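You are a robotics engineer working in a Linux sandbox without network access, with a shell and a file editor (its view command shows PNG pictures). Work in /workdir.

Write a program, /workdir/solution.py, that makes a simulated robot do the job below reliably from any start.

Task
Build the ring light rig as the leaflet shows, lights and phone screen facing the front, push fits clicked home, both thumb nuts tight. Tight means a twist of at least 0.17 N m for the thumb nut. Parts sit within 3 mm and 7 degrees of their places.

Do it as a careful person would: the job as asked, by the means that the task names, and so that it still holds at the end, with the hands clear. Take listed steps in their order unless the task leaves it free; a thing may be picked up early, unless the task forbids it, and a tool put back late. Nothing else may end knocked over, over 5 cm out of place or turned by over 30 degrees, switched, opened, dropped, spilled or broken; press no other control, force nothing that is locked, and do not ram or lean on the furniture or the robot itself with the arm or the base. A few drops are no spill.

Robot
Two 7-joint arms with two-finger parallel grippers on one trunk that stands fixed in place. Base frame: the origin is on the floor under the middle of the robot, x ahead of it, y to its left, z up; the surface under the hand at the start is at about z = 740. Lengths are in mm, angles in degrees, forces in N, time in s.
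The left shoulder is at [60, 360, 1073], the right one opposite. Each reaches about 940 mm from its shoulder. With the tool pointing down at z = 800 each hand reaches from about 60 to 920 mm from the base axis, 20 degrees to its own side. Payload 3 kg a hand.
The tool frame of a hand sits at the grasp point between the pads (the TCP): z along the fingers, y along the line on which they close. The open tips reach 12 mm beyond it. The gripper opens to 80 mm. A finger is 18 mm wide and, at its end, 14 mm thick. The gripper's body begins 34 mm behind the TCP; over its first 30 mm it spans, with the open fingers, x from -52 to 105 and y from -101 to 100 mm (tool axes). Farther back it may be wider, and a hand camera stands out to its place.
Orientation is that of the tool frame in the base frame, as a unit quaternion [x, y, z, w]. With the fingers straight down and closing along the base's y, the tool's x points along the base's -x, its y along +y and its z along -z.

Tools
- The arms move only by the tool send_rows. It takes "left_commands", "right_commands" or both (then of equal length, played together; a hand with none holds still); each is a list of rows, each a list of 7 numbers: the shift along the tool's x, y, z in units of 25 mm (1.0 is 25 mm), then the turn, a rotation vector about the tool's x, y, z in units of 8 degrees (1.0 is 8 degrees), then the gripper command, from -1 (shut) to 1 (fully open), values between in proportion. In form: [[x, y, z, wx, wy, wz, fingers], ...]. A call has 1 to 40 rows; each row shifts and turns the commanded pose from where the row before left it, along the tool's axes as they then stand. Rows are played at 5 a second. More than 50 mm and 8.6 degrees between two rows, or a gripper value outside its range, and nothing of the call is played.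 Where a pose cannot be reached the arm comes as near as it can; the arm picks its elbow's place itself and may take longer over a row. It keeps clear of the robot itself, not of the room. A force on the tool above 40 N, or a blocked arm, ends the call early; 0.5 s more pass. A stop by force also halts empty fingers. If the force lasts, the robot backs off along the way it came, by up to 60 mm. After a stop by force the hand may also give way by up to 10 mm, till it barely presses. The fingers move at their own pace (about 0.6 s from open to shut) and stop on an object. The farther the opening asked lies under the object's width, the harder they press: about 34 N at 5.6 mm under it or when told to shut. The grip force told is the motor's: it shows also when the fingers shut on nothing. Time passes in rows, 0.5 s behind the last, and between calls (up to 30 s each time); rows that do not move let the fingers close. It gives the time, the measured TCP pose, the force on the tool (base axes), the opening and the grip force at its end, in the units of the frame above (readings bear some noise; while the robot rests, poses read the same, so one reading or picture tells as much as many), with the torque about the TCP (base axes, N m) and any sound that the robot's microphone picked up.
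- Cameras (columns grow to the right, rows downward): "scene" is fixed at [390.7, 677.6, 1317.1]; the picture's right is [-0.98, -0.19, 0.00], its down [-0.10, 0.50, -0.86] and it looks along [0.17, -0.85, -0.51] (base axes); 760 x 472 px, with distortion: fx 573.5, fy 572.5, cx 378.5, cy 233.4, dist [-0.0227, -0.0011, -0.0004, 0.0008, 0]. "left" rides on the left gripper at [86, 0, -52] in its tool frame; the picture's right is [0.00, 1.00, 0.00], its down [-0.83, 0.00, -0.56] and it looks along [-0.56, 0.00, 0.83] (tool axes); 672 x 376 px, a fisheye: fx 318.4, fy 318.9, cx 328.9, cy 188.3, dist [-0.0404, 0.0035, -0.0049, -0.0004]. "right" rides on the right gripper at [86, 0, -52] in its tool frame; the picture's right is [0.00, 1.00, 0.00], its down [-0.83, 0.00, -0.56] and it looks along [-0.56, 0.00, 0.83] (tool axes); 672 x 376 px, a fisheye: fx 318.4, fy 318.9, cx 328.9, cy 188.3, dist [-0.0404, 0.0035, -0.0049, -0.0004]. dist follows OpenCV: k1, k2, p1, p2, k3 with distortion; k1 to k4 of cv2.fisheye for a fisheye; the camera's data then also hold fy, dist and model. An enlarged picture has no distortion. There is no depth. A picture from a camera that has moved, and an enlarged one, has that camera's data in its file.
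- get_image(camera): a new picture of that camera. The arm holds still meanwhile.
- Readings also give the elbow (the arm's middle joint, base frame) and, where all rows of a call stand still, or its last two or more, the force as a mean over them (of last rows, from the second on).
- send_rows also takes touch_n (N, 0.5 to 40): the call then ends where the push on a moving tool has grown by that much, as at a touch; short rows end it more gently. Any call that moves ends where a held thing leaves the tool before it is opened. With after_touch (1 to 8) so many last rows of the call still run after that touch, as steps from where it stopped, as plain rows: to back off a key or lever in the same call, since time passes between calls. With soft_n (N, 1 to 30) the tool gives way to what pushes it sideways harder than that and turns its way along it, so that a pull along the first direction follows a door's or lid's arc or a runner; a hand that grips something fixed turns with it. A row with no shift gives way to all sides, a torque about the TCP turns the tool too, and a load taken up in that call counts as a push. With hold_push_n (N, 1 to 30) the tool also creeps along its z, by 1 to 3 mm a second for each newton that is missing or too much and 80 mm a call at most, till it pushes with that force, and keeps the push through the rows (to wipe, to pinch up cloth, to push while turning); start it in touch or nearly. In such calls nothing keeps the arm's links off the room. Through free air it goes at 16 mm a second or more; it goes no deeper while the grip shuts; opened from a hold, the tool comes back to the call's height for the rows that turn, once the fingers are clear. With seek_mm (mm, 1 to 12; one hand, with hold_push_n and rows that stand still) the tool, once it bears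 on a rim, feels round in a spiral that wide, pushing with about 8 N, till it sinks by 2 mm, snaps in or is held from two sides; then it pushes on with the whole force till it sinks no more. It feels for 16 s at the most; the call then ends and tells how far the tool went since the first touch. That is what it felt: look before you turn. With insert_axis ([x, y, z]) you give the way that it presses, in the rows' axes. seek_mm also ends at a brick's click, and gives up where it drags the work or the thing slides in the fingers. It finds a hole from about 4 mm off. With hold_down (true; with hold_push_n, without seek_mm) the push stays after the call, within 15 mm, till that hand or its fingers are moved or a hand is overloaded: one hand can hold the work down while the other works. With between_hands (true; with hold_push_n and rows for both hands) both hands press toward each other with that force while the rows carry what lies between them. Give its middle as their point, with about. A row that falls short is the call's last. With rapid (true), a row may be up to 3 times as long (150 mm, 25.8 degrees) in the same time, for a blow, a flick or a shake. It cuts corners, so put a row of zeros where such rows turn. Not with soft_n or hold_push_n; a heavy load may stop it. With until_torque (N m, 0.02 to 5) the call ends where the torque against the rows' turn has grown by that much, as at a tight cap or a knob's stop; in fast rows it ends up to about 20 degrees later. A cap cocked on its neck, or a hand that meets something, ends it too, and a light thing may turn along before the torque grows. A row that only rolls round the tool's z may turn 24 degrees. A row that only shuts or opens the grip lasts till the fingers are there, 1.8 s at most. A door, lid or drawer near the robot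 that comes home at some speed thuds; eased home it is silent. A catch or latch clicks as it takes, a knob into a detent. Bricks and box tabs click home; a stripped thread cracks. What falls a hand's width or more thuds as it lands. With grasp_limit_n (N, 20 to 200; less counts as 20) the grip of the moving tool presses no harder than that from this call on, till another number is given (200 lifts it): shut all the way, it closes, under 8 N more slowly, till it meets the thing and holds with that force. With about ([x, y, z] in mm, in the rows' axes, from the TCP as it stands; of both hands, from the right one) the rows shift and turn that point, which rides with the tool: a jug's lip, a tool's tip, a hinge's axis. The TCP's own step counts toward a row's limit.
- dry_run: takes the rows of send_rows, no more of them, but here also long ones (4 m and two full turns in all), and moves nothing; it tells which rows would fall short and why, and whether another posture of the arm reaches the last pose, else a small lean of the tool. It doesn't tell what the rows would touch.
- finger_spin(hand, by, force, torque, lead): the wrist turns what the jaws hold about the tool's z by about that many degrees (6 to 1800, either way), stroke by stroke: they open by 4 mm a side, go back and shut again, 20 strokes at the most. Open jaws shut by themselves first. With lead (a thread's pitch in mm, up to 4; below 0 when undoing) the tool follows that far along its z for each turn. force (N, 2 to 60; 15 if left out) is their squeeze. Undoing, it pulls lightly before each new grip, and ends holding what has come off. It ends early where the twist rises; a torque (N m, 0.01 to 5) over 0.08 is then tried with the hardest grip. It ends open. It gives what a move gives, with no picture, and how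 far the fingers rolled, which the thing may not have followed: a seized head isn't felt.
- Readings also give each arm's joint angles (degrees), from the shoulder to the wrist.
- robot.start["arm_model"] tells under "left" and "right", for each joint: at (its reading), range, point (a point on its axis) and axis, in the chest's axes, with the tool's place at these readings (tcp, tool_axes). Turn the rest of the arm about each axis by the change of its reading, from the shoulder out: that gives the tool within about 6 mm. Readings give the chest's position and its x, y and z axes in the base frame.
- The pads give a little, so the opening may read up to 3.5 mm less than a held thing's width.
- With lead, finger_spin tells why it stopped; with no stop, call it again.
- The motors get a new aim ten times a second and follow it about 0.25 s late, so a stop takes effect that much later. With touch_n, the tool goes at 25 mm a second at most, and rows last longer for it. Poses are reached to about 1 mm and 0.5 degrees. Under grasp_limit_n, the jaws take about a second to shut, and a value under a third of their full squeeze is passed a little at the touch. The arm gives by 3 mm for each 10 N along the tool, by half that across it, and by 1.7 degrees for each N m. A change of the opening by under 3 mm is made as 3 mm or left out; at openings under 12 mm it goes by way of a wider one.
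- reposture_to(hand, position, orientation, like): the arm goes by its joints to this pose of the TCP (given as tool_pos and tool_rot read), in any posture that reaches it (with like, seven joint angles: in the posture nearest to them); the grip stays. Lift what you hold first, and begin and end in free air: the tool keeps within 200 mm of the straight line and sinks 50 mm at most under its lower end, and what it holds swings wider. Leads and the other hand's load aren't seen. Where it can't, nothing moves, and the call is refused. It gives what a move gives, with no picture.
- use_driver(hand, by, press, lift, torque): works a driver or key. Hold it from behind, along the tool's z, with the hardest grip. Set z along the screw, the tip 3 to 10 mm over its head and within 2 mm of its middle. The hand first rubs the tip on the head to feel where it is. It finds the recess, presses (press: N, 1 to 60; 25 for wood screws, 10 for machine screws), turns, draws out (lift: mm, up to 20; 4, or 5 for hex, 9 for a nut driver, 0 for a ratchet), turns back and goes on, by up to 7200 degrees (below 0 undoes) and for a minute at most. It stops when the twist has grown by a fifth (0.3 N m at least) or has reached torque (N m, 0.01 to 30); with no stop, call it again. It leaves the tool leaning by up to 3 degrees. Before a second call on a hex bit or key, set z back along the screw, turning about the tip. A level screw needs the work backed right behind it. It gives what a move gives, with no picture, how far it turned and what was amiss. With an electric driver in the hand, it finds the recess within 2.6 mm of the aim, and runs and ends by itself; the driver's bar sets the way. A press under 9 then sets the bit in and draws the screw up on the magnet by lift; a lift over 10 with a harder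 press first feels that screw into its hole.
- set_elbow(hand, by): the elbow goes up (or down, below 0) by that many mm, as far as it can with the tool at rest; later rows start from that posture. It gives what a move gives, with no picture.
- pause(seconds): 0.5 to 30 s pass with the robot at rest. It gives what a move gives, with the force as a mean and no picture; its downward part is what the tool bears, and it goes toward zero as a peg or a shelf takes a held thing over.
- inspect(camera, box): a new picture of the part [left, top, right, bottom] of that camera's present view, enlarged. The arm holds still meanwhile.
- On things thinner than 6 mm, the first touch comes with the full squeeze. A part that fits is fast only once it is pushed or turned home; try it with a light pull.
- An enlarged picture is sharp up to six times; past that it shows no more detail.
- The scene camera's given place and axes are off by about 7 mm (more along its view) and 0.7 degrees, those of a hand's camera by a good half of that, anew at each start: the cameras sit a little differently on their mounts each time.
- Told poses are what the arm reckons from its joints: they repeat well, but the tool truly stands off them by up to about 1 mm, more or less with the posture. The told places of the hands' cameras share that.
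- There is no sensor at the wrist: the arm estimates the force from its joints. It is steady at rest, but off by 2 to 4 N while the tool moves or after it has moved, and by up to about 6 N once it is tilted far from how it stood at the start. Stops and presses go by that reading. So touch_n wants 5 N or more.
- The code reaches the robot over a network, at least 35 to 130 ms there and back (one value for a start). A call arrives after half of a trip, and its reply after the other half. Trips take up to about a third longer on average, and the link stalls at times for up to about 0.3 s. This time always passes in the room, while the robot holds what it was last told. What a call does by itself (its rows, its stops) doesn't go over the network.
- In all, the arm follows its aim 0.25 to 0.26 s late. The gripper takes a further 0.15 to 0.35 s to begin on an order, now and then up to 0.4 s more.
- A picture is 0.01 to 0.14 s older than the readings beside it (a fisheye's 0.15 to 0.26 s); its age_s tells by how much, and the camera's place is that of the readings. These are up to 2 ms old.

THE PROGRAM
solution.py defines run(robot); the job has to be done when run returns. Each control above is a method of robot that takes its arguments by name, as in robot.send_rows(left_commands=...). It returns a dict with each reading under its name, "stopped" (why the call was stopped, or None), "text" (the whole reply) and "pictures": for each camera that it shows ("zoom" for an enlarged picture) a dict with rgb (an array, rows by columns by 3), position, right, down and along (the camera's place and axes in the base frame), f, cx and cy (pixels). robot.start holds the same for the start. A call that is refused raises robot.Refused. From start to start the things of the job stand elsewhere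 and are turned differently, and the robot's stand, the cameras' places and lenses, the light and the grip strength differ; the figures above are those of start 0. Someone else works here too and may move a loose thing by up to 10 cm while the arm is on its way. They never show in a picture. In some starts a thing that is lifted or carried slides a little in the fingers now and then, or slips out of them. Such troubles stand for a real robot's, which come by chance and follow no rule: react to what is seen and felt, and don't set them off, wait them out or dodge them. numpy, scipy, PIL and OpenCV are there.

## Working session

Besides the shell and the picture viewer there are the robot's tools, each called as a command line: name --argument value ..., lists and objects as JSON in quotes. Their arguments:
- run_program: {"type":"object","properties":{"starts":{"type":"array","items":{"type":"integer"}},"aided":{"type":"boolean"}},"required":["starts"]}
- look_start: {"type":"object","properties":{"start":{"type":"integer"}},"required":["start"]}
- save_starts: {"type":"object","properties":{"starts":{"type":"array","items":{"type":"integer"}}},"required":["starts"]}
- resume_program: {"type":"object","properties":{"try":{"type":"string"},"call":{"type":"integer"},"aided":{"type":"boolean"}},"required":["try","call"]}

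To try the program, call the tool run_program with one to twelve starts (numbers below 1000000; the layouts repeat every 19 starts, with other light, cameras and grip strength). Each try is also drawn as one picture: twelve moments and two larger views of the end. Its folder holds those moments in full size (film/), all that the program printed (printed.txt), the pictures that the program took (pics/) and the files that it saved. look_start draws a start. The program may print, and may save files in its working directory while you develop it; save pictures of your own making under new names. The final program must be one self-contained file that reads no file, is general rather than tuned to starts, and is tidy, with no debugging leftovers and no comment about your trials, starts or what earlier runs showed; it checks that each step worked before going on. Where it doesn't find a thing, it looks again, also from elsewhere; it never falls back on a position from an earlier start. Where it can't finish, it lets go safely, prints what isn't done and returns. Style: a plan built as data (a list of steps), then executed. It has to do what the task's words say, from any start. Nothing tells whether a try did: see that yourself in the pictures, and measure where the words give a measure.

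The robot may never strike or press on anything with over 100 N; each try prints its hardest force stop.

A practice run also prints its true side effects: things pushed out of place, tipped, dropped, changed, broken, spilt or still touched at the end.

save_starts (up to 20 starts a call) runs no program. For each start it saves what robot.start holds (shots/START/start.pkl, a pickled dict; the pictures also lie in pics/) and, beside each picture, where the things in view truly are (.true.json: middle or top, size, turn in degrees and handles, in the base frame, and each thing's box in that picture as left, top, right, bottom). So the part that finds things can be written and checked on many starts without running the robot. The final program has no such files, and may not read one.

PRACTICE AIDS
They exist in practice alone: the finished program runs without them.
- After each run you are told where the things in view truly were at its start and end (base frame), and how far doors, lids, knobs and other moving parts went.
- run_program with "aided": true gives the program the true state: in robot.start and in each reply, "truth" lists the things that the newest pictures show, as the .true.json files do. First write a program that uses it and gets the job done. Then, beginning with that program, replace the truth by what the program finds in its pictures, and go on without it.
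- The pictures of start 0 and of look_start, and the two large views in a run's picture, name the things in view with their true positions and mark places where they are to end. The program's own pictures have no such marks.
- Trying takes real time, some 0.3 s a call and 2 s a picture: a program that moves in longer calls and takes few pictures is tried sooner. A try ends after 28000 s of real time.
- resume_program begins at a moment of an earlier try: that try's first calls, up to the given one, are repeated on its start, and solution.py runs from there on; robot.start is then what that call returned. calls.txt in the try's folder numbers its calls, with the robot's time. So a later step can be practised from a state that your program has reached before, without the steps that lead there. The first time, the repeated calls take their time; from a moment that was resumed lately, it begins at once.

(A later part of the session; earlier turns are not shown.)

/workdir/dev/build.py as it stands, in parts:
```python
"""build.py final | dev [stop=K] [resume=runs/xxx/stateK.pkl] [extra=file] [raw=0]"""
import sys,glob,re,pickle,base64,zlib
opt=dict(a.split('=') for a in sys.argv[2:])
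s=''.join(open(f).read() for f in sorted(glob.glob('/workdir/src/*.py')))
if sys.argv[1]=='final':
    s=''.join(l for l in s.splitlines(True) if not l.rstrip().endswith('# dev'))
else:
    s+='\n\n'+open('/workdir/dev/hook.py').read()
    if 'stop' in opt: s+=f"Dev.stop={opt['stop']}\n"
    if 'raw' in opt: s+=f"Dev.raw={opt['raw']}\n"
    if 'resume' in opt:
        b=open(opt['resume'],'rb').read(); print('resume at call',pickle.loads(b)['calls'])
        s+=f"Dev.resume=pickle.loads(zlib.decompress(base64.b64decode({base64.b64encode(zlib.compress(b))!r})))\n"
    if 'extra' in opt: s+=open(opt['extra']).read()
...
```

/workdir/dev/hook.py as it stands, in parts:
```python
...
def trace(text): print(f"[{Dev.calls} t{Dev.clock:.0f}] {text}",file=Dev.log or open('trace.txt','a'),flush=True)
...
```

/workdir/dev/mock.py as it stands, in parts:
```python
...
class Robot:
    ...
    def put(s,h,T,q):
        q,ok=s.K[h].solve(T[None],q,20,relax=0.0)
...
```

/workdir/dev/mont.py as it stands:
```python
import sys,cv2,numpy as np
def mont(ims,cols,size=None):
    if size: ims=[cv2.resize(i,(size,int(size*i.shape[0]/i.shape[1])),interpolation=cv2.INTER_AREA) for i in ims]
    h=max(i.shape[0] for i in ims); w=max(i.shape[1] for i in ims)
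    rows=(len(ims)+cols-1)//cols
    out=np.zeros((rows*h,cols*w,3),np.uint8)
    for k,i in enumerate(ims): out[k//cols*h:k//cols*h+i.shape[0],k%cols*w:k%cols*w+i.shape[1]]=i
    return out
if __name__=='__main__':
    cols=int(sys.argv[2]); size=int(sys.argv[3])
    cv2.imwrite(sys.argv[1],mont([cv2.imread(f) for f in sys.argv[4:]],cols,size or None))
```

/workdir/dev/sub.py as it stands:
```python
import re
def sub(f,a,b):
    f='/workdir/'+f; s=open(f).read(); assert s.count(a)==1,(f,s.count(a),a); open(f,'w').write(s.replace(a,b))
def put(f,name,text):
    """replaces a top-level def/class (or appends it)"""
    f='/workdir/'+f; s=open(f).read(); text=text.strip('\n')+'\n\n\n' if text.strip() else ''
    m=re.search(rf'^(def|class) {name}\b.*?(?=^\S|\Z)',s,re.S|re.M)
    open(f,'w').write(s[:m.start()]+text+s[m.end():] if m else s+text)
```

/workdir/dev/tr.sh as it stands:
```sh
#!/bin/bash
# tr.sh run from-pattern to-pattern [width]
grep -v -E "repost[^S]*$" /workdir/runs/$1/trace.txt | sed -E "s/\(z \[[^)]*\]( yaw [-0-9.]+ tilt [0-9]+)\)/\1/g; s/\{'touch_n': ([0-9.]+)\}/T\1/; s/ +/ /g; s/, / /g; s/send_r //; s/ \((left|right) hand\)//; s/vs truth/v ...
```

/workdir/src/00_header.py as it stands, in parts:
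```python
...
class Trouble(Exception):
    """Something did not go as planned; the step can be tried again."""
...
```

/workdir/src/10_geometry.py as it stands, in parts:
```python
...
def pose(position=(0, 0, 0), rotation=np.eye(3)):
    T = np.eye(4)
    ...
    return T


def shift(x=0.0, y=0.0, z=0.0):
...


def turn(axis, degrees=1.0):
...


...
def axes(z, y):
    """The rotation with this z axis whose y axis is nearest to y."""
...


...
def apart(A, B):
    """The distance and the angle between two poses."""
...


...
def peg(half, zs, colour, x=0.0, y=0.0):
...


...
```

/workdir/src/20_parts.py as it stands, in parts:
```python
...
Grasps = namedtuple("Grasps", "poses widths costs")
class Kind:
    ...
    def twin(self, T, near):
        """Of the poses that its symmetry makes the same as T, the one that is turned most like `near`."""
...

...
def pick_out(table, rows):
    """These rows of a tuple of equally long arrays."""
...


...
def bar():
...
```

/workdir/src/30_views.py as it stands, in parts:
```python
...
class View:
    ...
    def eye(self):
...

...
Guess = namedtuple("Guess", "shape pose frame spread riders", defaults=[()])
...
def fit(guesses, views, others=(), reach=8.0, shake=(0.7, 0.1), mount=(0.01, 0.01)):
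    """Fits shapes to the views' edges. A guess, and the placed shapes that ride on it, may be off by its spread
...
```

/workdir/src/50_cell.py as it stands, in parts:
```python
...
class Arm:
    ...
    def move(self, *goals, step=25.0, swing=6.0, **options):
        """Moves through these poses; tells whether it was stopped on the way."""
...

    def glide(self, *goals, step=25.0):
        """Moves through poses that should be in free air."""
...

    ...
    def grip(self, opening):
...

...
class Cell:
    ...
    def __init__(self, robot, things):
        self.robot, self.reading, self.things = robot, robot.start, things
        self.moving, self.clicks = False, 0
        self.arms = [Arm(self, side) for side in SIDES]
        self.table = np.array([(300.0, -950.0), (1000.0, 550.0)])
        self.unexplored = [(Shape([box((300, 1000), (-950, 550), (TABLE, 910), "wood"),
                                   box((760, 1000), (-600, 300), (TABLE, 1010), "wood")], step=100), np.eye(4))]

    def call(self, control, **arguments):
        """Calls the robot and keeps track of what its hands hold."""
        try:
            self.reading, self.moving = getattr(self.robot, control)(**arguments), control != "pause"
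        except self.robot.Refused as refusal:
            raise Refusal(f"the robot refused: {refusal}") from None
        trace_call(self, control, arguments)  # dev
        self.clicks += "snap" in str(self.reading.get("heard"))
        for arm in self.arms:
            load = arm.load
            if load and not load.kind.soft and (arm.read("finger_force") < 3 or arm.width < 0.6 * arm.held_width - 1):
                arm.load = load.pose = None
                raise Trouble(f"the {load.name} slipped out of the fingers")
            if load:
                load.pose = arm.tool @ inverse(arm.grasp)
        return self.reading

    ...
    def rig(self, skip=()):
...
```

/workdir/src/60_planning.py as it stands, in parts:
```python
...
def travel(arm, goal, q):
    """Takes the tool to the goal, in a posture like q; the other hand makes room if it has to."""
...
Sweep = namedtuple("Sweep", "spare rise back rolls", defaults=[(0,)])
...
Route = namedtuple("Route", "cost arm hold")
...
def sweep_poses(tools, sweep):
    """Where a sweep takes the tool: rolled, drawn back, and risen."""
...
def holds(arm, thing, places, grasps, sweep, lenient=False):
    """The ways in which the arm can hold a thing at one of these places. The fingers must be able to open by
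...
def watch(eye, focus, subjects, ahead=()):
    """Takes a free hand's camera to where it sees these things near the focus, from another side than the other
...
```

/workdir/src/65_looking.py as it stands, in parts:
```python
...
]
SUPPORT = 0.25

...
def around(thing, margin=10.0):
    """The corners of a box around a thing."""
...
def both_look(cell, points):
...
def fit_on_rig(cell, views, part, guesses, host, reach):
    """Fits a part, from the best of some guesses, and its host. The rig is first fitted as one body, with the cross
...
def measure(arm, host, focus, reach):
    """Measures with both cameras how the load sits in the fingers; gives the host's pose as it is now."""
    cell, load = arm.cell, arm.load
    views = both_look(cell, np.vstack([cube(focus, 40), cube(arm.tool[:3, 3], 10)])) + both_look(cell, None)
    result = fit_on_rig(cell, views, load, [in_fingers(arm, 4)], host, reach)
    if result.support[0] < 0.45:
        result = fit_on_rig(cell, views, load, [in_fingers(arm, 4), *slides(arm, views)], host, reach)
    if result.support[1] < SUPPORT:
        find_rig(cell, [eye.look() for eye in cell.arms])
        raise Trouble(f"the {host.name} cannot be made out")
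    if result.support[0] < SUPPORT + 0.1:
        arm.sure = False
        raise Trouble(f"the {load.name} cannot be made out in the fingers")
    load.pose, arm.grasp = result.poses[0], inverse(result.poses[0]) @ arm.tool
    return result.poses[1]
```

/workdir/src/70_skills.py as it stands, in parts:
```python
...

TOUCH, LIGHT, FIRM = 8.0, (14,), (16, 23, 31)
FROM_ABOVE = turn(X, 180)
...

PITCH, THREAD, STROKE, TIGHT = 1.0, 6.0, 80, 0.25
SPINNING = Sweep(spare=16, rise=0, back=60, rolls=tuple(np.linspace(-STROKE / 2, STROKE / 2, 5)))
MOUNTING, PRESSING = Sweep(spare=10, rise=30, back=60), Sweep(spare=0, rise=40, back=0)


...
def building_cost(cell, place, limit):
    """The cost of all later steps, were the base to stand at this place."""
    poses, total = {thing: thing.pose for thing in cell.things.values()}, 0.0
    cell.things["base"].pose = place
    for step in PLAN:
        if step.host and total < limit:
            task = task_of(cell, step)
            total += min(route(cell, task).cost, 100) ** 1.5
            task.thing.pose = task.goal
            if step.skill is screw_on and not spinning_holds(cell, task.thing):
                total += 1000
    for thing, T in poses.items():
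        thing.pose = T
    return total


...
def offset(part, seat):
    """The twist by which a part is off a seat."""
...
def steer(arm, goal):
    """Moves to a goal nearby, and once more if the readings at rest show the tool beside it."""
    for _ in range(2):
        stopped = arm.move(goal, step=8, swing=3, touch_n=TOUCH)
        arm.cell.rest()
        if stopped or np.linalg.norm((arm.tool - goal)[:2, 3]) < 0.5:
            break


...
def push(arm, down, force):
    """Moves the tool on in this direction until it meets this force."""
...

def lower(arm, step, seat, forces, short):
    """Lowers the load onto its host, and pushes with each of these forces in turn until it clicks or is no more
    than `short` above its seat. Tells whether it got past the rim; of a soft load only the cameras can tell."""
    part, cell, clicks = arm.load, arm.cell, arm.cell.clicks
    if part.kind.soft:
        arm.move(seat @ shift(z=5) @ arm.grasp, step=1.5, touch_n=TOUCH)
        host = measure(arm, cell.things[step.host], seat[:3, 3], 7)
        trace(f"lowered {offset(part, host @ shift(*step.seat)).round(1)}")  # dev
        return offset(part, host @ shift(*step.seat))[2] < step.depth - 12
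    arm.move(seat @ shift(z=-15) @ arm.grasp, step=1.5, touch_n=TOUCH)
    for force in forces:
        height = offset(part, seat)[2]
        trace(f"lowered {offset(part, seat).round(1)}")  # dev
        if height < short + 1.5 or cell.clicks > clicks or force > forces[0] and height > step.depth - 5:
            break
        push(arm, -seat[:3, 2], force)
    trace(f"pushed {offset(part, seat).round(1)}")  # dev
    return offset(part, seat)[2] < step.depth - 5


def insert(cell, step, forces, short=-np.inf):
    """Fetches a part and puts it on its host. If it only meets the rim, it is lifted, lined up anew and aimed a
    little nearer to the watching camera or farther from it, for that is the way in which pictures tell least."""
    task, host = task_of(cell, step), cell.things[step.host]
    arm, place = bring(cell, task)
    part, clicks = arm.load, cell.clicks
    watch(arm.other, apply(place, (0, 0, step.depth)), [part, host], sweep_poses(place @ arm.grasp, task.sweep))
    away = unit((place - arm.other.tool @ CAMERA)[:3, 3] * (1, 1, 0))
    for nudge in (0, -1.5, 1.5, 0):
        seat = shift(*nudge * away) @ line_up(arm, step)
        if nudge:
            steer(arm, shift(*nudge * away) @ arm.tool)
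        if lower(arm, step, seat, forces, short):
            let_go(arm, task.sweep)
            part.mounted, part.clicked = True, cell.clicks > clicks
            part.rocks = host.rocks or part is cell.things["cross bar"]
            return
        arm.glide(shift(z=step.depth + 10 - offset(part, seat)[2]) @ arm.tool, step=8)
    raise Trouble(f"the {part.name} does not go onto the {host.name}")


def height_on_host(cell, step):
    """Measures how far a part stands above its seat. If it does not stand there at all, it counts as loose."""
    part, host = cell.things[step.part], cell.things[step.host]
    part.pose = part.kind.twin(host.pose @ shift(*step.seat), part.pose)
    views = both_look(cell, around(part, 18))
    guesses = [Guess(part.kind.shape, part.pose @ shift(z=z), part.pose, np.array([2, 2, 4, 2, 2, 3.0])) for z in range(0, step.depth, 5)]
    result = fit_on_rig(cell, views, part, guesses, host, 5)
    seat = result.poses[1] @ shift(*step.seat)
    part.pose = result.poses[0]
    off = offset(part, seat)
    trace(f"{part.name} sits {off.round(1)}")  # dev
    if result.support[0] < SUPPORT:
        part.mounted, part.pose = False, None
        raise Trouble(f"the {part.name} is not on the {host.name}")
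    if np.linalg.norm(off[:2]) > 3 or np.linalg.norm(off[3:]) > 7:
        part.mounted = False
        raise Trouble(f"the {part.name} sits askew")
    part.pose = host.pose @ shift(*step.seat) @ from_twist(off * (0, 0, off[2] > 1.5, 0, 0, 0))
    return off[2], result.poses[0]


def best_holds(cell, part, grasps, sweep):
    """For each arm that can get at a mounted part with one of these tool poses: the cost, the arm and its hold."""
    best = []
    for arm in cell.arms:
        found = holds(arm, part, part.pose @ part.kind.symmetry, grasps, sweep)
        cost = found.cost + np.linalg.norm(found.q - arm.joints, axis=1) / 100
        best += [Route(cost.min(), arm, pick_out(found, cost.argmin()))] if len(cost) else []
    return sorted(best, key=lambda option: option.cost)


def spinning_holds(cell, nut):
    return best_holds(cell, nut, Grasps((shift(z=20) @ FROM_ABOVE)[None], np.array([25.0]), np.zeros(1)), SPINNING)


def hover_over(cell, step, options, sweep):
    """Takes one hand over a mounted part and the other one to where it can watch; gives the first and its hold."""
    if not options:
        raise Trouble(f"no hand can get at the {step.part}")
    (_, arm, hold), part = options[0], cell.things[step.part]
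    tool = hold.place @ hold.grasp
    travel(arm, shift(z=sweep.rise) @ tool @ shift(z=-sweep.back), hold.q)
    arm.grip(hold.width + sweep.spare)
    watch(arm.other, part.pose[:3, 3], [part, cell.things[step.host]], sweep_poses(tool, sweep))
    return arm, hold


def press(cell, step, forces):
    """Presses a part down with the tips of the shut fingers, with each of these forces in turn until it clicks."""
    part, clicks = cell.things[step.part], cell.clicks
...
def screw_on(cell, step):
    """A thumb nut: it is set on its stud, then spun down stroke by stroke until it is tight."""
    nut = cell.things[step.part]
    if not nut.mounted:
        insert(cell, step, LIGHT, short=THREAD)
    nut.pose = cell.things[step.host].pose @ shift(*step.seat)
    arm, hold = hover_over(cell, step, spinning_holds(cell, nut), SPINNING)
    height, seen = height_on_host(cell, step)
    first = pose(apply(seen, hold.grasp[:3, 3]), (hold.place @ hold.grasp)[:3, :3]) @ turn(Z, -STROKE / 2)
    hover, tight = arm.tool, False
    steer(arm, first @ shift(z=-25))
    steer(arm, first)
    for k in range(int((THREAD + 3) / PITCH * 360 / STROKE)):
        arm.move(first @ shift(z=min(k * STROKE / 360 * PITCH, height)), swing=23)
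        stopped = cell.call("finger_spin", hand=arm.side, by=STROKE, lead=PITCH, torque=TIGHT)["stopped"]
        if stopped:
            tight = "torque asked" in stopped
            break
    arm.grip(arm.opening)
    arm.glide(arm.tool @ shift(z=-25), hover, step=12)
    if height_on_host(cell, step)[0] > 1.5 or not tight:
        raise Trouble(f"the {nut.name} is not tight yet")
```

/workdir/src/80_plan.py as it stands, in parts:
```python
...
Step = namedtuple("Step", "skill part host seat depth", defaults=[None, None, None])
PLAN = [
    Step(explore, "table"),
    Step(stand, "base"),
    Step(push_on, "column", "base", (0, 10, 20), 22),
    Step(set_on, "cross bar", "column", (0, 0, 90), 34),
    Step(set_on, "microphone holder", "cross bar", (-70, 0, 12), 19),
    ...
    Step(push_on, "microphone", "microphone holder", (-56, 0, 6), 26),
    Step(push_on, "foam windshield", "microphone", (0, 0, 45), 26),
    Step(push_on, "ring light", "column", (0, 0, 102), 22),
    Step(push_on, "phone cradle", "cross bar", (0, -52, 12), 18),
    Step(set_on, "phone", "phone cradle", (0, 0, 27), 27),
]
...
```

View /workdir/runs/022_start1/film.png

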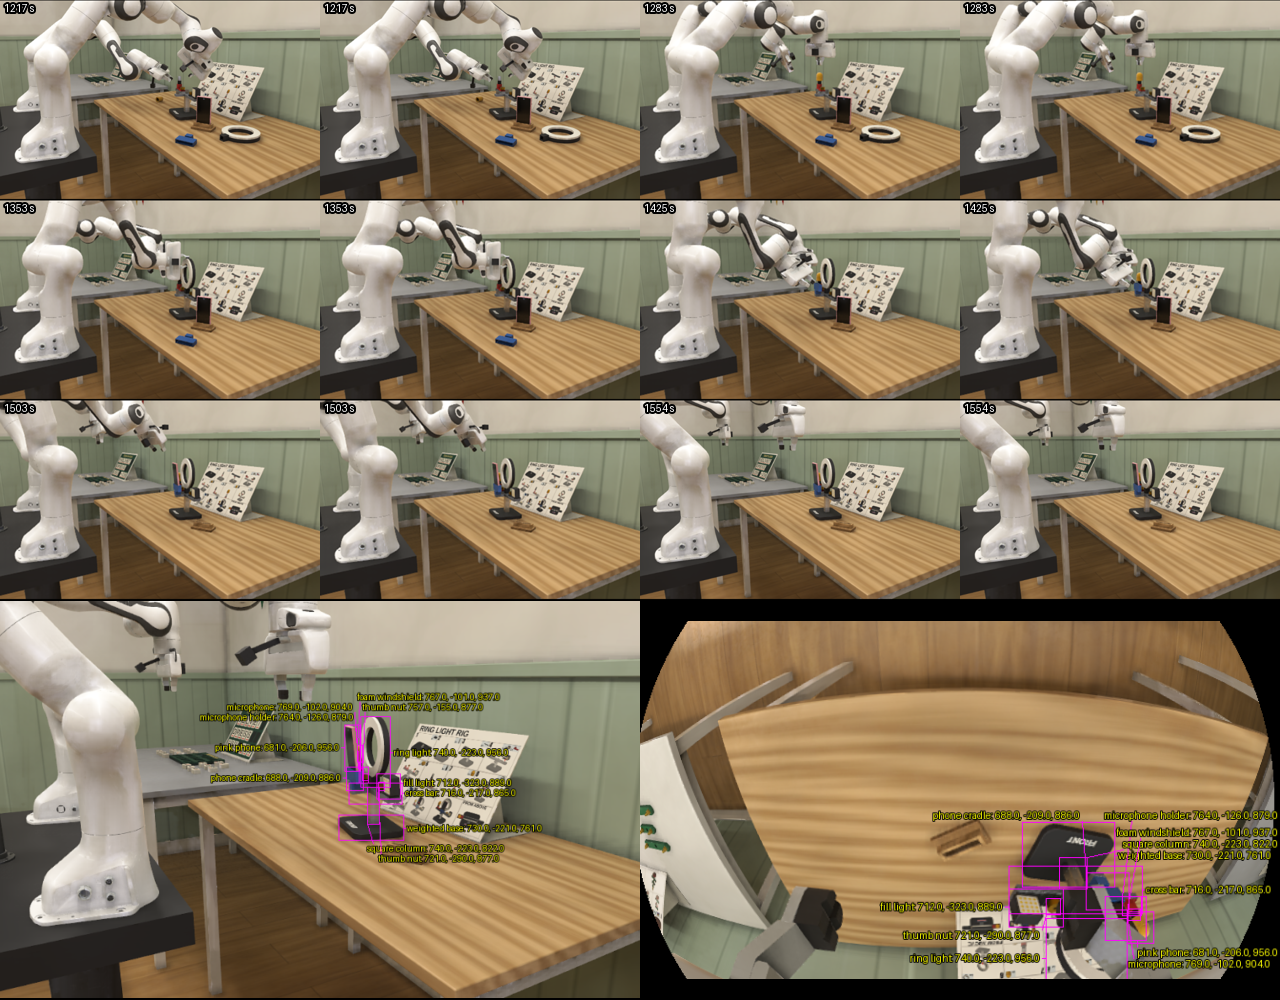

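```bash
cd /workdir && for r in 016_start1 022_start1; do grep -B1 " sits " runs/$r/trace.txt | grep -v "^--" | sed -E 's/(fit \[[^]]*\] \[[^]]*\]).*/\1/' | paste - - | cut -c1-170; done; grep -h -o "HEARD [a-z, ]*" runs/*/trace.txt | sort | uniq -c; sed -n 1,12p runs/022_start1/calls.txt | cut -c1-200; cat dev/lib.py
```

```text
[78 t179] #8 fit [0.62 0.66] [0.62 0.66]	[78 t179] column sits [-0.1 -0.   0.3  0.1  0.   0.1]
[107 t223] #12 fit [0.58 0.5 ] [0.59 0.52]	[107 t223] cross bar sits [ 0.2  0.1 -0.5 -0.3 -0.   0. ]
[135 t265] #16 fit [0.57 0.56] [0.57 0.56]	[135 t265] microphone holder sits [ 1.3  0.1 -0.3  0.3 -0.  -0.4]
[165 t307] #20 fit [0.53 0.52] [0.53 0.58]	[165 t307] fill light sits [ 0.8 -0.3 -0.   0.6 -0.2  0.4]
[200 t359] #24 fit [0.67 0.62] [0.7  0.62]	[200 t359] first thumb nut sits [-0.1  0.1  6.1  0.  -0.2  0. ]
[269 t640] #25 fit [0.65 0.54] [0.67 0.62]	[269 t640] first thumb nut sits [-0.3  0.   0.1  0.  -0.2 -0. ]
[308 t694] #31 fit [0.74 0.58] [0.75 0.62]	[308 t694] second thumb nut sits [ 0.4 -0.1  6.1  0.2 -0.2 -0. ]
[375 t1159] #32 fit [0.71 0.54] [0.75 0.64]	[375 t1159] second thumb nut sits [ 0.4 -0.   0.   0.4 -0.3 -0. ]
[404 t1217] #36 fit [0.62 0.49] [0.67 0.57]	[404 t1217] microphone sits [ 0.   0.4  0.7  0.4 -0.4 -0. ]
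[442 t1268] #41 fit [0.57 0.41] [0.65 0.66]	[442 t1268] foam windshield sits [-2.3  0.4  4.2  0.2 -1.  -0. ]
[455 t1294] #42 fit [0.63 0.41] [0.64 0.67]	[455 t1294] foam windshield sits [-0.  -0.1  0.5 -0.   0.   0. ]
[495 t1361] #47 fit [0.71 0.45] [0.75 0.52]	[495 t1361] ring light sits [-2.4 -1.1  0.3  0.3 -1.2  0.1]
[528 t1420] #51 fit [0.63 0.43] [0.63 0.46]	[528 t1420] phone cradle sits [-0.2 -0.1  0.4  0.5 -0.  -0.3]
[565 t1477] #56 fit [0.21 0.27] [0.24 0.42]	[565 t1477] phone sits [ 0.3 -3.8 19.3  1.1 -1.4 -1.1]
      1 HEARD pop 
      1 HEARD snap
      6 HEARD snap 
      1 HEARD thud
      3 HEARD thud 
1 3.4 s reposture_to
2 6.3 s reposture_to
3 7.4 s pause
4 7.5 s get_image
5 10.6 s reposture_to
6 13.6 s reposture_to
7 14.7 s pause
8 14.8 s get_image
9 17.9 s reposture_to
10 20.9 s reposture_to
11 22.0 s pause
12 22.1 s get_image
import glob,pickle,sys,time,json,os
sys.path.insert(0,'/workdir/dev')
from mont import mont
for _f in sorted(glob.glob('/workdir/src/*.py')): exec(compile(open(_f).read(),_f,'exec'))
np.set_printoptions(precision=2,suppress=True,linewidth=170)
TN={'weighted base':'base','cross bar':'bar','microphone holder':'holder','fill light':'fill_light','pink phone':'phone','square column':'column','thumb nut':'thumb_nut','microphone':'microphone','foam windshield':'foam','ring light':'ring_light','phone cradle':'cradle','phone rest':'phone_rest','leaflet':'leaflet'}
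def true_pose(t,kind):
    n=TN[t['name']]; R=turn(Z,t['yaw'])
    R={'ring_light':R@turn(X,-90),'cradle':R@turn(X,98),'microphone':R@turn(Z,180)@turn(Y,90),'foam':R@turn(Z,180)@turn(Y,88)}.get(n,R) if t['tilt']>45 else R
    return pose(t['centre'])@R@shift(*-kind.shape.middle)
def overlay(view,items,scale=1,col=(0,255,0)):
    im=cv2.resize(view.image[...,::-1].astype(np.uint8),None,fx=scale,fy=scale,interpolation=cv2.INTER_CUBIC).copy()
    for i,(sh,T) in enumerate(items):
        idx=view.visible_edges(sh,T,[(s,t) for j,(s,t) in enumerate(items) if j!=i])
        for u in view.project(apply(T,sh.edge[idx])):
            cv2.circle(im,tuple(((u+0.5)*scale*16-8).astype(int)),12,col,-1,cv2.LINE_AA,4)
    return im
def load_survey(n,run='011'):
    out,truth=pickle.load(open(f'/workdir/runs/{run}_start{n}/survey.pkl','rb'))
    st=out[0][2]; K={h:Kinematics(st,h) for h in('left','right')}; views=[]
    for side,pic,rd in out:
        balls=[]
        for h in K:
            q=np.array([rd[h+'_joint angles']]); T=pose(rd[h+'_tool_pos'],Rotation.from_quat(rd[h+'_tool_rot']).as_matrix())
            c,r=joined(K[h].balls(q),hand_balls(T,rd[h+'_grip_width'])); balls.append((c[0],r))
        v=View(pic,side,np.eye(4),joined(*balls)); views.append(v)
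    T=[]
    for t in truth:
        if not any(t['name']==u['name'] and np.abs(np.subtract(t['centre'],u['centre'])).max()<5 for u in T): T.append(t)
    return st,views,T
DEBUG=False
_K={}
def kind_of(name):
    f=dict(THINGS)[name]
    if f not in _K: _K[f]=f()
    return _K[f]
def load_look(run,k):
    k=f'look{k:03}' if isinstance(k,int) else k
    d=pickle.load(open(f'/workdir/runs/{run}/{k}.pkl','rb')); vs=[]
    for s in d['views']:
        v=View.__new__(View); v.__dict__.update(s); v.image=cv2.imdecode(s['image'],1).astype(np.float32); vs.append(v)
    d['views']=vs; d['at']={n:t['pose'] for n,t in d['state']['things'].items()}; return d
def show(views,items,f='/tmp/o.png',cols=2,scale=1):
    ims=[overlay(v,items,scale) for v in views]; h=max(i.shape[0] for i in ims); ims=[np.pad(i,((0,h-i.shape[0]),(0,0),(0,0))) for i in ims]
    ims+=[0*ims[0]]*(-len(ims)%cols); cv2.imwrite(f,np.vstack([np.hstack(ims[k:k+cols]) for k in range(0,len(ims),cols)]))
```

```bash
cd /workdir/dev && cat > /tmp/ed.py <<'EOF'
from sub import *
F='src/70_skills.py'
sub(F,'MOUNTING, PRESSING = Sweep(spare=10, rise=30, back=60), Sweep(spare=0, rise=40, back=0)',
 'MOUNTING, PRESSING = Sweep(spare=10, rise=30, back=60), Sweep(spare=0, rise=40, back=0)\nCLAMPING = Sweep(spare=11, rise=0, back=60)')
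sub(F,'''            if step.skill is screw_on and not spinning_holds(cell, task.thing):
                total += 1000
''','''            later_holds = {screw_on: spinning_holds, clamp_on: clamping_holds}.get(step.skill)
            if later_holds and not later_holds(cell, task.thing):
                total += 1000
''')
sub(F,'if stopped or np.linalg.norm((arm.tool - goal)[:2, 3]) < 0.5:','if stopped or apart(arm.tool, goal)[0] < 0.6:')
put(F,'lower','''
def lower(arm, step, seat, forces, short):
    """Lowers the load onto its host, and pushes with each of these forces in turn until it clicks or is no more
    than `short` above its seat. Tells whether it got past the rim; of a soft load only the cameras can tell."""
    part, cell, clicks = arm.load, arm.cell, arm.cell.clicks
    arm.move(seat @ shift(z=-15 if forces else short) @ arm.grasp, step=1.5, touch_n=TOUCH)
    if part.kind.soft:
        host = measure(arm, cell.things[step.host], seat[:3, 3], 7)
        trace(f"lowered {offset(part, host @ shift(*step.seat)).round(1)}")  # dev
        return offset(part, host @ shift(*step.seat))[2] < step.depth - 12
    for force in forces:
        height = offset(part, seat)[2]
        trace(f"lowered {offset(part, seat).round(1)}")  # dev
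        if height < short + 1.5 or cell.clicks > clicks or force > forces[0] and height > step.depth - 5:
            break
        push(arm, -seat[:3, 2], force)
    trace(f"pushed {offset(part, seat).round(1)}")  # dev
    return offset(part, seat)[2] < step.depth - 5
''')
sub(F,'def insert(cell, step, forces, short=-np.inf):','def insert(cell, step, forces, short):')
put(F,'height_on_host','''
def height_on_host(cell, step):
    """Measures how far a part stands above its seat, and its pose. If it does not stand there, it counts as loose."""
    part, host = cell.things[step.part], cell.things[step.host]
    part.pose = seat = part.kind.twin(host.pose @ shift(*step.seat), part.pose)
    views = both_look(cell, around(part, 18)) + both_look(cell, None)
    for tilts in ([np.eye(4)], [turn(axis, angle) for axis in (X, Y) for angle in (-4, 0, 4)]):
        guesses = [Guess(part.kind.shape, seat @ shift(z=z) @ tilt, seat, np.array([2, 2, 4, 2, 2, 3.0]))
                   for z in range(0, 6 if part.clicked else step.depth, 5) for tilt in tilts]
        result = fit_on_rig(cell, views, part, guesses, host, 5)
        if result.support[0] > GOOD_SUPPORT:
            break
    part.pose = result.poses[0]
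    off = offset(part, result.poses[1] @ shift(*step.seat))
    trace(f"{part.name} sits {off.round(1)}")  # dev
    if not part.clicked and result.support[0] < SUPPORT:
        part.mounted, part.pose = False, None
        raise Trouble(f"the {part.name} is not on the {host.name}")
    if not part.clicked and (np.linalg.norm(off[:2]) > 4 or np.linalg.norm(off[3:]) > 7):
        part.mounted = False
        raise Trouble(f"the {part.name} sits askew")
    part.pose = host.pose @ shift(*step.seat) @ shift(z=off[2] * (off[2] > HOME))
    return off[2], result.poses[0]
''')
put(F,'spinning_holds','''
def spinning_holds(cell, nut):
    return best_holds(cell, nut, [shift(z=20) @ FROM_ABOVE], 25, SPINNING)


def pressing_holds(cell, part):
    """The tips of the shut fingers lie on top of the part."""
    tools = [shift(z=part.kind.shape.high[2]) @ turn(Z, yaw) @ turn(Y, lean) @ FROM_ABOVE @ shift(z=-12)
             for yaw in range(0, 360, 30) for lean in (-30, -15, 0, 15, 30)]
    return best_holds(cell, part, tools, 0, PRESSING)


def clamping_holds(cell, part):
    """One finger lies on top of the part, and the other one under the cross bar."""
    top, underside = part.kind.shape.high[2], -BAR_THICKNESS
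    tools = [turn(Z, yaw) @ pose((0, 0, (top + underside) / 2), axes(Y, up)) for yaw in range(-30, 31, 15) for up in (Z, -Z)]
    return best_holds(cell, part, tools, top - underside + 3, CLAMPING)
''')
put(F,'best_holds','''
def best_holds(cell, part, tools, width, sweep):
    """For each arm that can get at a mounted part with one of these tool poses: the cost, the arm and its hold."""
    best, grasps = [], Grasps(np.array(tools), np.full(len(tools), width), np.zeros(len(tools)))
    for arm in cell.arms:
        found = holds(arm, part, part.pose @ part.kind.symmetry, grasps, sweep)
        cost = found.cost + np.linalg.norm(found.q - arm.joints, axis=1) / 100
        best += [Route(cost.min(), arm, pick_out(found, cost.argmin()))] if len(cost) else []
    return sorted(best, key=lambda option: option.cost)
''')
put(F,'hover_over','''
def hover_over(cell, part, options, sweep):
    """Takes one hand over a mounted part and the other one to where it can watch; gives the first and its hold."""
    if not options:
        raise Trouble(f"no hand can get at the {part.name}")
    _, arm, hold = options[0]
    tool = hold.place @ hold.grasp
    travel(arm, shift(z=sweep.rise) @ tool @ shift(z=-sweep.back), hold.q)
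    arm.grip(hold.width + sweep.spare)
    watch(arm.other, part.pose[:3, 3], [part], sweep_poses(tool, sweep))
    return arm, hold
''')
put(F,'press','''
def press(cell, step, forces=HARD):
    """Presses a part down with the tips of the shut fingers, with each of these forces in turn until it clicks."""
    part, clicks = cell.things[step.part], cell.clicks
    arm, hold = hover_over(cell, part, pressing_holds(cell, part), PRESSING)
    tool, hover = hold.place @ hold.grasp, arm.tool
    arm.move(shift(z=10) @ tool, step=8, touch_n=TOUCH)
    arm.move(shift(z=-20) @ tool, step=1.5, touch_n=TOUCH)
    for force in forces:
        if cell.clicks == clicks:
            push(arm, -Z, force)
    arm.glide(hover, step=8)
    arm.grip(60)
    part.clicked |= cell.clicks > clicks


def clamp(cell, step):
    """Squeezes a part onto the cross bar between the fingers, which puts no load on the rest of the rig."""
    part, clicks = cell.things[step.part], cell.clicks
    arm, hold = hover_over(cell, part, clamping_holds(cell, part), CLAMPING)
    height, seen = height_on_host(cell, step)
    tool, hover = part.kind.twin(seen, hold.place) @ shift(z=-height) @ hold.grasp, arm.tool
    if height < CLAMPING.spare - 4:
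        steer(arm, tool @ shift(z=-30))
        steer(arm, tool)
        if apart(arm.tool, tool)[0] < 2:
            arm.grip(0)
            arm.grip(0)
            arm.grip(80)
        arm.glide(tool @ shift(z=-30), hover, step=12)
    part.clicked |= cell.clicks > clicks


def secure(cell):
    """Presses the ring light home again if a load on the cross bar has levered it off its peg."""
    if cell.pops and cell.things["ring light"].mounted:
        cell.pops = 0
        press(cell, next(step for step in PLAN if step.part == "ring light"))
''')
put(F,'set_on','''
def set_on(cell, step, forces=LIGHT, short=0):
    """A part that only has to be put on; it is pressed lightly if it stays too high."""
    part = cell.things[step.part]
    if not part.mounted:
        insert(cell, step, forces, short)
    for last in (False, True):
        secure(cell)
        if height_on_host(cell, step)[0] < HOME:
            return
        if not last:
            press(cell, step, LIGHT)
    part.mounted = False
    raise Trouble(f"the {part.name} does not go all the way down")
''')
put(F,'push_on','''
def push_on(cell, step, forces=FIRM, short=-np.inf, means=(press,)):
    """A push fit. Until it has clicked and is down on its seat, these further means are used in turn."""
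    part = cell.things[step.part]
    if not part.mounted:
        insert(cell, step, forces, short)
    for further in (*means, None):
        secure(cell)
        if height_on_host(cell, step)[0] < HOME and part.clicked:
            return
        if further:
            further(cell, step)
    raise Trouble(f"the {part.name} has not clicked home")


def slip_on(cell, step):
    """A soft push fit, which the fingers hold too lightly to push it."""
    push_on(cell, step, forces=(), short=5)


def clamp_on(cell, step):
    """A push fit on the cross bar's short arm, where a push from above would lever the ring light off."""
    push_on(cell, step, forces=(), short=4, means=(clamp, press))


def ease_on(cell, step):
    """A part that is put on the cross bar's short arm without any push."""
    set_on(cell, step, forces=(), short=1)
''')
sub(F,'hover_over(cell, step, spinning_holds(cell, nut), SPINNING)','hover_over(cell, nut, spinning_holds(cell, nut), SPINNING)')
sub(F,'if height_on_host(cell, step)[0] > 1.5 or not tight:','if height_on_host(cell, step)[0] > HOME or not tight:')
sub(F,'TOUCH, LIGHT, FIRM = 8.0, (14,), (16, 23, 31)','TOUCH, LIGHT, FIRM, HARD = 8.0, (14,), (16, 23, 31), (16, 23, 31, 36)')
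sub(F,'PITCH, THREAD, STROKE, TIGHT = 1.0, 6.0, 80, 0.25','PITCH, THREAD, STROKE, TIGHT = 1.0, 6.0, 80, 0.25\nHOME, BAR_THICKNESS = 2.0, 12.0')
sub('src/65_looking.py','SUPPORT = 0.25','SUPPORT, GOOD_SUPPORT = 0.25, 0.45')
sub('src/65_looking.py','if result.support[0] < 0.45:','if result.support[0] < GOOD_SUPPORT:')
sub('src/50_cell.py','self.moving, self.clicks = False, 0','self.moving, self.clicks, self.pops = False, 0, 0')
sub('src/50_cell.py','''        self.clicks += "snap" in str(self.reading.get("heard"))
''','''        self.clicks += "snap" in str(self.reading.get("heard"))
        self.pops += "pop" in str(self.reading.get("heard"))
''')
P='src/80_plan.py'
sub(P,'Step(push_on, "foam','Step(slip_on, "foam'); sub(P,'Step(push_on, "phone cradle"','Step(clamp_on, "phone cradle"'); sub(P,'Step(set_on, "phone",','Step(ease_on, "phone",')
EOF
python3 /tmp/ed.py && cd .. && timeout 500 python3 dev/mock.py runs/022_start1/state11.pkl && python3 dev/build.py dev resume=runs/022_start1/state11.pkl
```

```text
Traceback (most recent call last):
  File "/tmp/ed.py", line 1, in <module>
    from sub import *
ModuleNotFoundError: No module named 'sub'
```

```bash
cd /workdir && PYTHONPATH=dev python3 /tmp/ed.py && timeout 500 python3 dev/mock.py runs/022_start1/state11.pkl; python3 dev/build.py dev resume=runs/022_start1/state11.pkl
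```

```text
== start runs/022_start1/state11.pkl
r 4.3 phone cradle: the phone cradle has not clicked home
phone cradle: the phone cradle has not clicked home
phone cradle: the phone cradle has not clicked home
phone cradle: the phone cradle has not clicked home
phone cradle: the phone cradle has not clicked home
FAILED phone cradle

done: calls 134 repostures 28 clock 1722 cpu 12 base [ 731. -220. -105.]
resume at call 495
2278 lines
```

resume_program --try "022_start1" --call 495 --aided true

```text
start 1: the program ran to its end; ended at 1518 s after 109 calls; force stops 0; side effects: none; picture: runs/023_start1/film.png
truly, at the start (base frame, mm): weighted base middle [706.0, -244.0, 761.0], turned 64.0 degrees; cross bar middle [702.0, -45.0, 756.0], turned 177.0 degrees; microphone holder middle [451.0, -159.0, 756.0], turned -106.0 degrees; fill light middle [499.0, 124.0, 766.0], turned -102.0 degrees; pink phone middle [676.0, -448.0, 823.0], turned -61.0 degrees; square column middle [573.0, -419.0, 802.0], turned -123.0 degrees; thumb nut middle [552.0, -213.0, 748.0], turned 33.0 degrees; thumb nut middle [555.0, -323.0, 748.0], turned -131.0 degrees; microphone middle [473.0, 12.0, 751.0], turned 21.0 degrees; foam windshield middle [769.0, 124.0, 758.0], turned -164.0 degrees; ring light middle [741.0, -602.0, 752.0], turned -90.0 degrees; phone cradle middle [515.0, -550.0, 753.0], turned -62.0 degrees; phone rest middle [676.0, -448.0, 755.0], turned -61.0 degrees
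truly, at the end (base frame, mm): weighted base middle [730.0, -221.0, 761.0], turned -105.0 degrees; cross bar middle [717.0, -217.0, 865.0], turned -105.0 degrees; microphone holder middle [764.0, -127.0, 878.0], turned -105.0 degrees; fill light middle [713.0, -324.0, 888.0], turned -105.0 degrees; pink phone middle [688.0, -210.0, 959.0], turned -103.0 degrees; square column middle [740.0, -223.0, 822.0], turned -105.0 degrees; thumb nut middle [757.0, -156.0, 876.0], turned 50.0 degrees; thumb nut middle [722.0, -291.0, 876.0], turned 140.0 degrees; microphone middle [771.0, -103.0, 904.0], turned 136.0 degrees; foam windshield middle [770.0, -103.0, 936.0], turned -165.0 degrees; ring light middle [740.0, -223.0, 955.0], turned -105.0 degrees; phone cradle middle [689.0, -210.0, 889.0], turned 77.0 degrees
The rig is built.
```

```bash
cd /workdir && dev/tr.sh 023_start1 "step 11" "" 190
```

```text
[495] ===== step 11 phone cradle (cpu 1)
[495] ===== step 11 phone cradle (cpu 1)
[495] route right 4.3 grasp [0. 6. 8.] [ 0. -1. -0.3] w28
[498] r 1 -> [506.5 -554.4 825.9] F[0.4 -1.7 0.7] M[0.17 -0.07 -0.06] w43.9/0
[500] #48 locate: phone cradle [ 514.9 -550. 752.8] vs [-0.1 -0. -0.2] yaw -62.0 tilt 98
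[501] r 4 T8.0 -> [531.1 -541.3 761.5] F[1.0 -0.4 0.1] M[0.06 -0.05 -0.07] w43.9/0
[502] r 1 -> [530.9 -541.4 761.5] F[1.1 -0.5 -0.2] M[0.14 -0.01 -0.01] w28.1/36
[503] r 5 -> [531.1 -542.1 801.0] F[1.6 -1.7 0.0] M[0.1 0.04 -0.01] w28.1/36
[511] #49 fit [0.59 0.48] [0.61 0.52]: phone cradle [ 691. -209.1 937.7] vs [ 0. -0.1 1.7] yaw 76.0 tilt 0; cross bar [ 716.8 -216.9 866.8] vs [-0.2 0.1 0.8] yaw -105.0 tilt 0
[511] phone cradle off [ 1. -1.4 47.5 -0.4 0.2 0.3]
[512] r 3 T8.0 -> [684.0 -208.4 893.8] F[-0.5 -4.4 1.4] M[0.14 -0.11 0.34] w28.1/36
[517] #50 fit [0.57 0.46] [0.58 0.5 ]: phone cradle [ 690. -209.5 914.2] vs [-0. 0.5 1.2] yaw 75.0 tilt 0; cross bar [ 717. -217.2 866. ] vs [-0. -0.2 0. ] yaw -105.0 tilt 0
[517] phone cradle off [ 0.3 0. 24.5 -0.8 0.6 0.1]
[518] r 1 T8.0 -> [683.3 -209.2 890.3] F[-0.4 -3.7 1.6] M[0.21 -0.12 0.35] w28.1/36
[520] r 1 T8.0 -> [683.8 -208.3 889.2] F[-0.6 -3.6 1.2] M[0.23 -0.1 0.37] w28.1/36
[522] r 11 T8.0 -> [684.1 -208.5 873.6] F[-0.9 -2.3 3.2] M[0.25 -0.08 0.17] w28.1/36
[522] pushed [ 0.3 -0. 4.2 -0.1 -0.2 0.1]
[523] r 1 -> [684.0 -208.4 873.4] F[-0.3 -2.2 2.0] M[0.17 -0.04 0.15] w39.9/0
[524] r 5 -> [628.9 -194.5 890.7] F[0.8 -2.5 0.3] M[0.27 -0.09 0.18] w39.9/0
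[529] #51 fit [0.52 0.44] [0.55 0.46]: phone cradle [ 689.8 -209.8 891. ] vs [-0.2 0.2 1. ] yaw 77.0 tilt 0; cross bar [ 717.1 -217.4 866. ] vs [ 0.1 -0.4 -0. ] yaw -105.0 tilt 0
[529] phone cradle sits [ 0.3 0.2 1.2 -0.9 0.1 1.6]
[532] r 1 -> [647.3 -167.2 882.5] F[0.2 -2.7 -1.1] M[-0.02 -0.3 0.24] w79.9/0
[538] #52 fit [0.64 0.5 ] [0.64 0.54]: phone cradle [ 690.4 -210.1 890.5] vs [ 0.4 -0.1 0.5] yaw 77.0 tilt 0; cross bar [ 716.6 -217.5 865.7] vs [-0.4 -0.5 -0.3] yaw -105.0 tilt 0
[538] phone cradle sits [-0.3 0.6 1.2 -0.2 0.1 3.5]
[539] r 4 T8.0 -> [668.7 -190.2 883.7] F[-1.6 -2.5 -1.5] M[-0.07 -0.17 0.2] w79.9/0
[541] r 1 T8.0 -> [668.2 -190.7 883.5] F[-1.3 -2.8 -1.4] M[0.05 -0.22 0.21] w79.9/0
[543] r 4 T8.0 -> [690.4 -210.1 883.9] F[0.2 -3.4 -0.8] M[0.04 -0.17 0.3] w79.9/0
[545] r 1 T8.0 -> [690.2 -210.0 882.7] F[0.0 -3.2 -0.1] M[0.13 -0.26 0.23] w79.9/0
[547] r 1 -> [689.5 -210.1 883.1] F[-0.1 -3.6 -0.2] M[0.04 -0.2 0.12] w66.0/36 HEARD snap
[548] r 1 -> [689.5 -210.1 883.1] F[-0.1 -3.6 -0.2] M[0.04 -0.2 0.14] w66.0/36
[549] r 1 -> [689.5 -210.1 883.1] F[-0.1 -3.7 -0.1] M[0.06 -0.19 0.14] w79.9/0
[550] r 6 -> [647.2 -167.6 882.9] F[0.0 -2.9 -0.3] M[-0.02 -0.29 0.16] w79.9/0
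[555] #53 fit [0.66 0.5 ] [0.67 0.55]: phone cradle [ 690.1 -210.2 889.2] vs [ 1.1 -0.2 0.2] yaw 77.0 tilt 0; cross bar [ 716.3 -217.5 865.7] vs [-0.7 -0.5 -0.3] yaw -105.0 tilt 0
[555] phone cradle sits [-0.3 0.5 -0.2 -0.1 0.1 3.4]
[555] ===== step 12 phone (cpu 23)
[555] route right 0.7 grasp [ 0. 0. 120.] [ 0. 0.3 -1. ] w70
[558] r 1 -> [660.7 -460.0 939.4] F[0.2 -0.7 0.0] M[0.04 -0.03 0.01] w79.9/0
[560] #54 locate: phone [ 676.5 -447.9 823. ] vs [0.5 0.1 0. ] yaw -61.0 tilt 0
[561] r 4 T8.0 -> [675.9 -447.6 871.4] F[0.0 -0.3 -0.2] M[-0.09 -0.12 -0.05] w79.9/0
[562] r 1 -> [675.9 -447.8 871.6] F[-0.1 -0.6 -0.1] M[-0.11 -0.17 -0.02] w70.0/36
[563] r 4 -> [675.3 -448.1 912.4] F[0.5 -0.9 -1.4] M[0.15 -0.01 -0.03] w70.0/36
[570] #55 fit [0.55 0.4 ] [0.58 0.5 ]: phone [ 690.4 -209.9 1017.7] vs [0.4 0.1 0.7] yaw -104.0 tilt 0; phone cradle [ 689.9 -209.9 889.6] vs [0.9 0.1 0.6] yaw 77.0 tilt 0
[570] phone off [-0.2 1. 57.1 -0.7 0.1 -3.2]
[571] r 4 T8.0 -> [687.1 -209.1 1042.0] F[0.6 -1.8 -2.2] M[0.33 -0.14 0.0] w70.0/36
[573] r 1 T8.0 -> [687.8 -209.5 1041.2] F[1.0 -1.5 -1.3] M[0.18 -0.2 0.0] w70.0/36
[578] #56 fit [0.58 0.42] [0.65 0.58]: phone [ 689.8 -210.4 992.8] vs [ 0.8 -0.4 -0.2] yaw -101.0 tilt 1; phone cradle [ 689.2 -209.5 890. ] vs [0.2 0.5 1. ] yaw 77.0 tilt 0
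[578] phone off [ 1. 2.3 31.8 0.4 -0.2 3. ]
[579] r 2 T8.0 -> [686.7 -208.4 1038.8] F[0.4 -2.2 -0.3] M[0.31 -0.01 0.03] w70.0/36
[584] #57 fit [0.56 0.42] [0.57 0.43]: phone [ 687.8 -208.6 989.7] vs [ 0.8 0.4 -0.3] yaw -104.0 tilt 1; phone cradle [ 689.8 -209.4 890.4] vs [0.8 0.6 1.4] yaw 77.0 tilt 0
[584] phone off [-0.6 -2.7 28.2 2.5 -0.6 -2.2]
[585] r 2 T8.0 -> [694.1 -211.8 1039.6] F[-0.3 -2.1 -1.9] M[0.31 -0.09 0.02] w70.0/36
[590] #58 fit [0.59 0.41] [0.61 0.57]: phone [ 693.6 -211.3 991.3] vs [ 0.6 -0.3 0.3] yaw -102.0 tilt 2; phone cradle [ 689.6 -209.6 889.7] vs [0.6 0.4 0.7] yaw 77.0 tilt 0
[590] phone off [-0. 2.2 30.7 -2.5 0.5 0.9]
[591] r 1 T8.0 -> [687.4 -209.7 1039.4] F[-0.5 -2.4 -1.5] M[0.25 -0.29 -0.02] w70.0/36
[593] r 1 T8.0 -> [687.2 -209.7 1038.4] F[-0.5 -2.3 -2.0] M[0.25 -0.26 0.01] w70.0/36
[595] r 19 T8.0 -> [687.1 -209.5 1010.7] F[0.2 -2.8 -2.6] M[0.34 -0.23 -0.01] w70.0/36
[595] pushed [ 0.8 0. 1.7 0.2 -0.3 -0.5]
[596] r 1 -> [687.1 -209.5 1011.1] F[0.2 -2.4 -0.8] M[0.24 -0.21 -0.05] w79.9/0
[597] r 5 -> [670.9 -206.0 1068.1] F[1.6 -0.2 -0.9] M[0.05 0.0 -0.05] w79.9/0
[602] #59 fit [0.66 0.37] [0.62 0.58]: phone [ 688.8 -210.3 958.8] vs [ 0.8 -0.3 -0.2] yaw -103.0 tilt 1; phone cradle [ 689.2 -209.7 889.3] vs [0.2 0.3 0.3] yaw 77.0 tilt 1
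[602] phone sits [ 0.6 0.1 -1.5 -0.8 0.1 -0.2]
[604] PRINT The rig is built.
```

View /workdir/runs/023_start1/film.png

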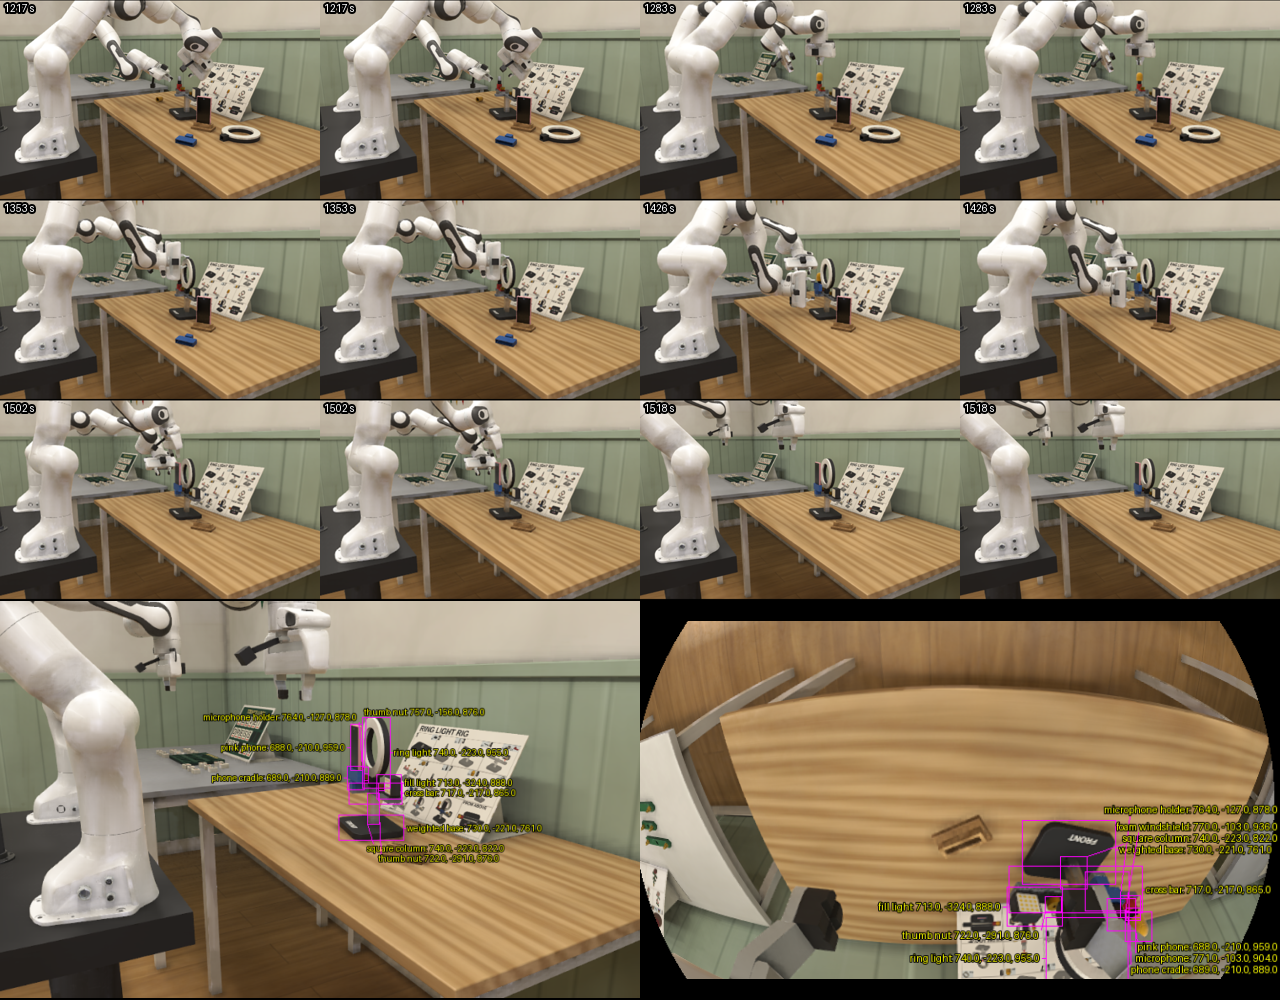

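```bash
cd /workdir && python3 - <<'EOF'
import cv2,numpy as np
ims=[cv2.imread(f'runs/023_start1/look{k:03}.jpg')[:, :1344] for k in (56,57)]
cv2.imwrite('/tmp/a.png',np.vstack(ims))
EOF
```

```text
(no output)
```

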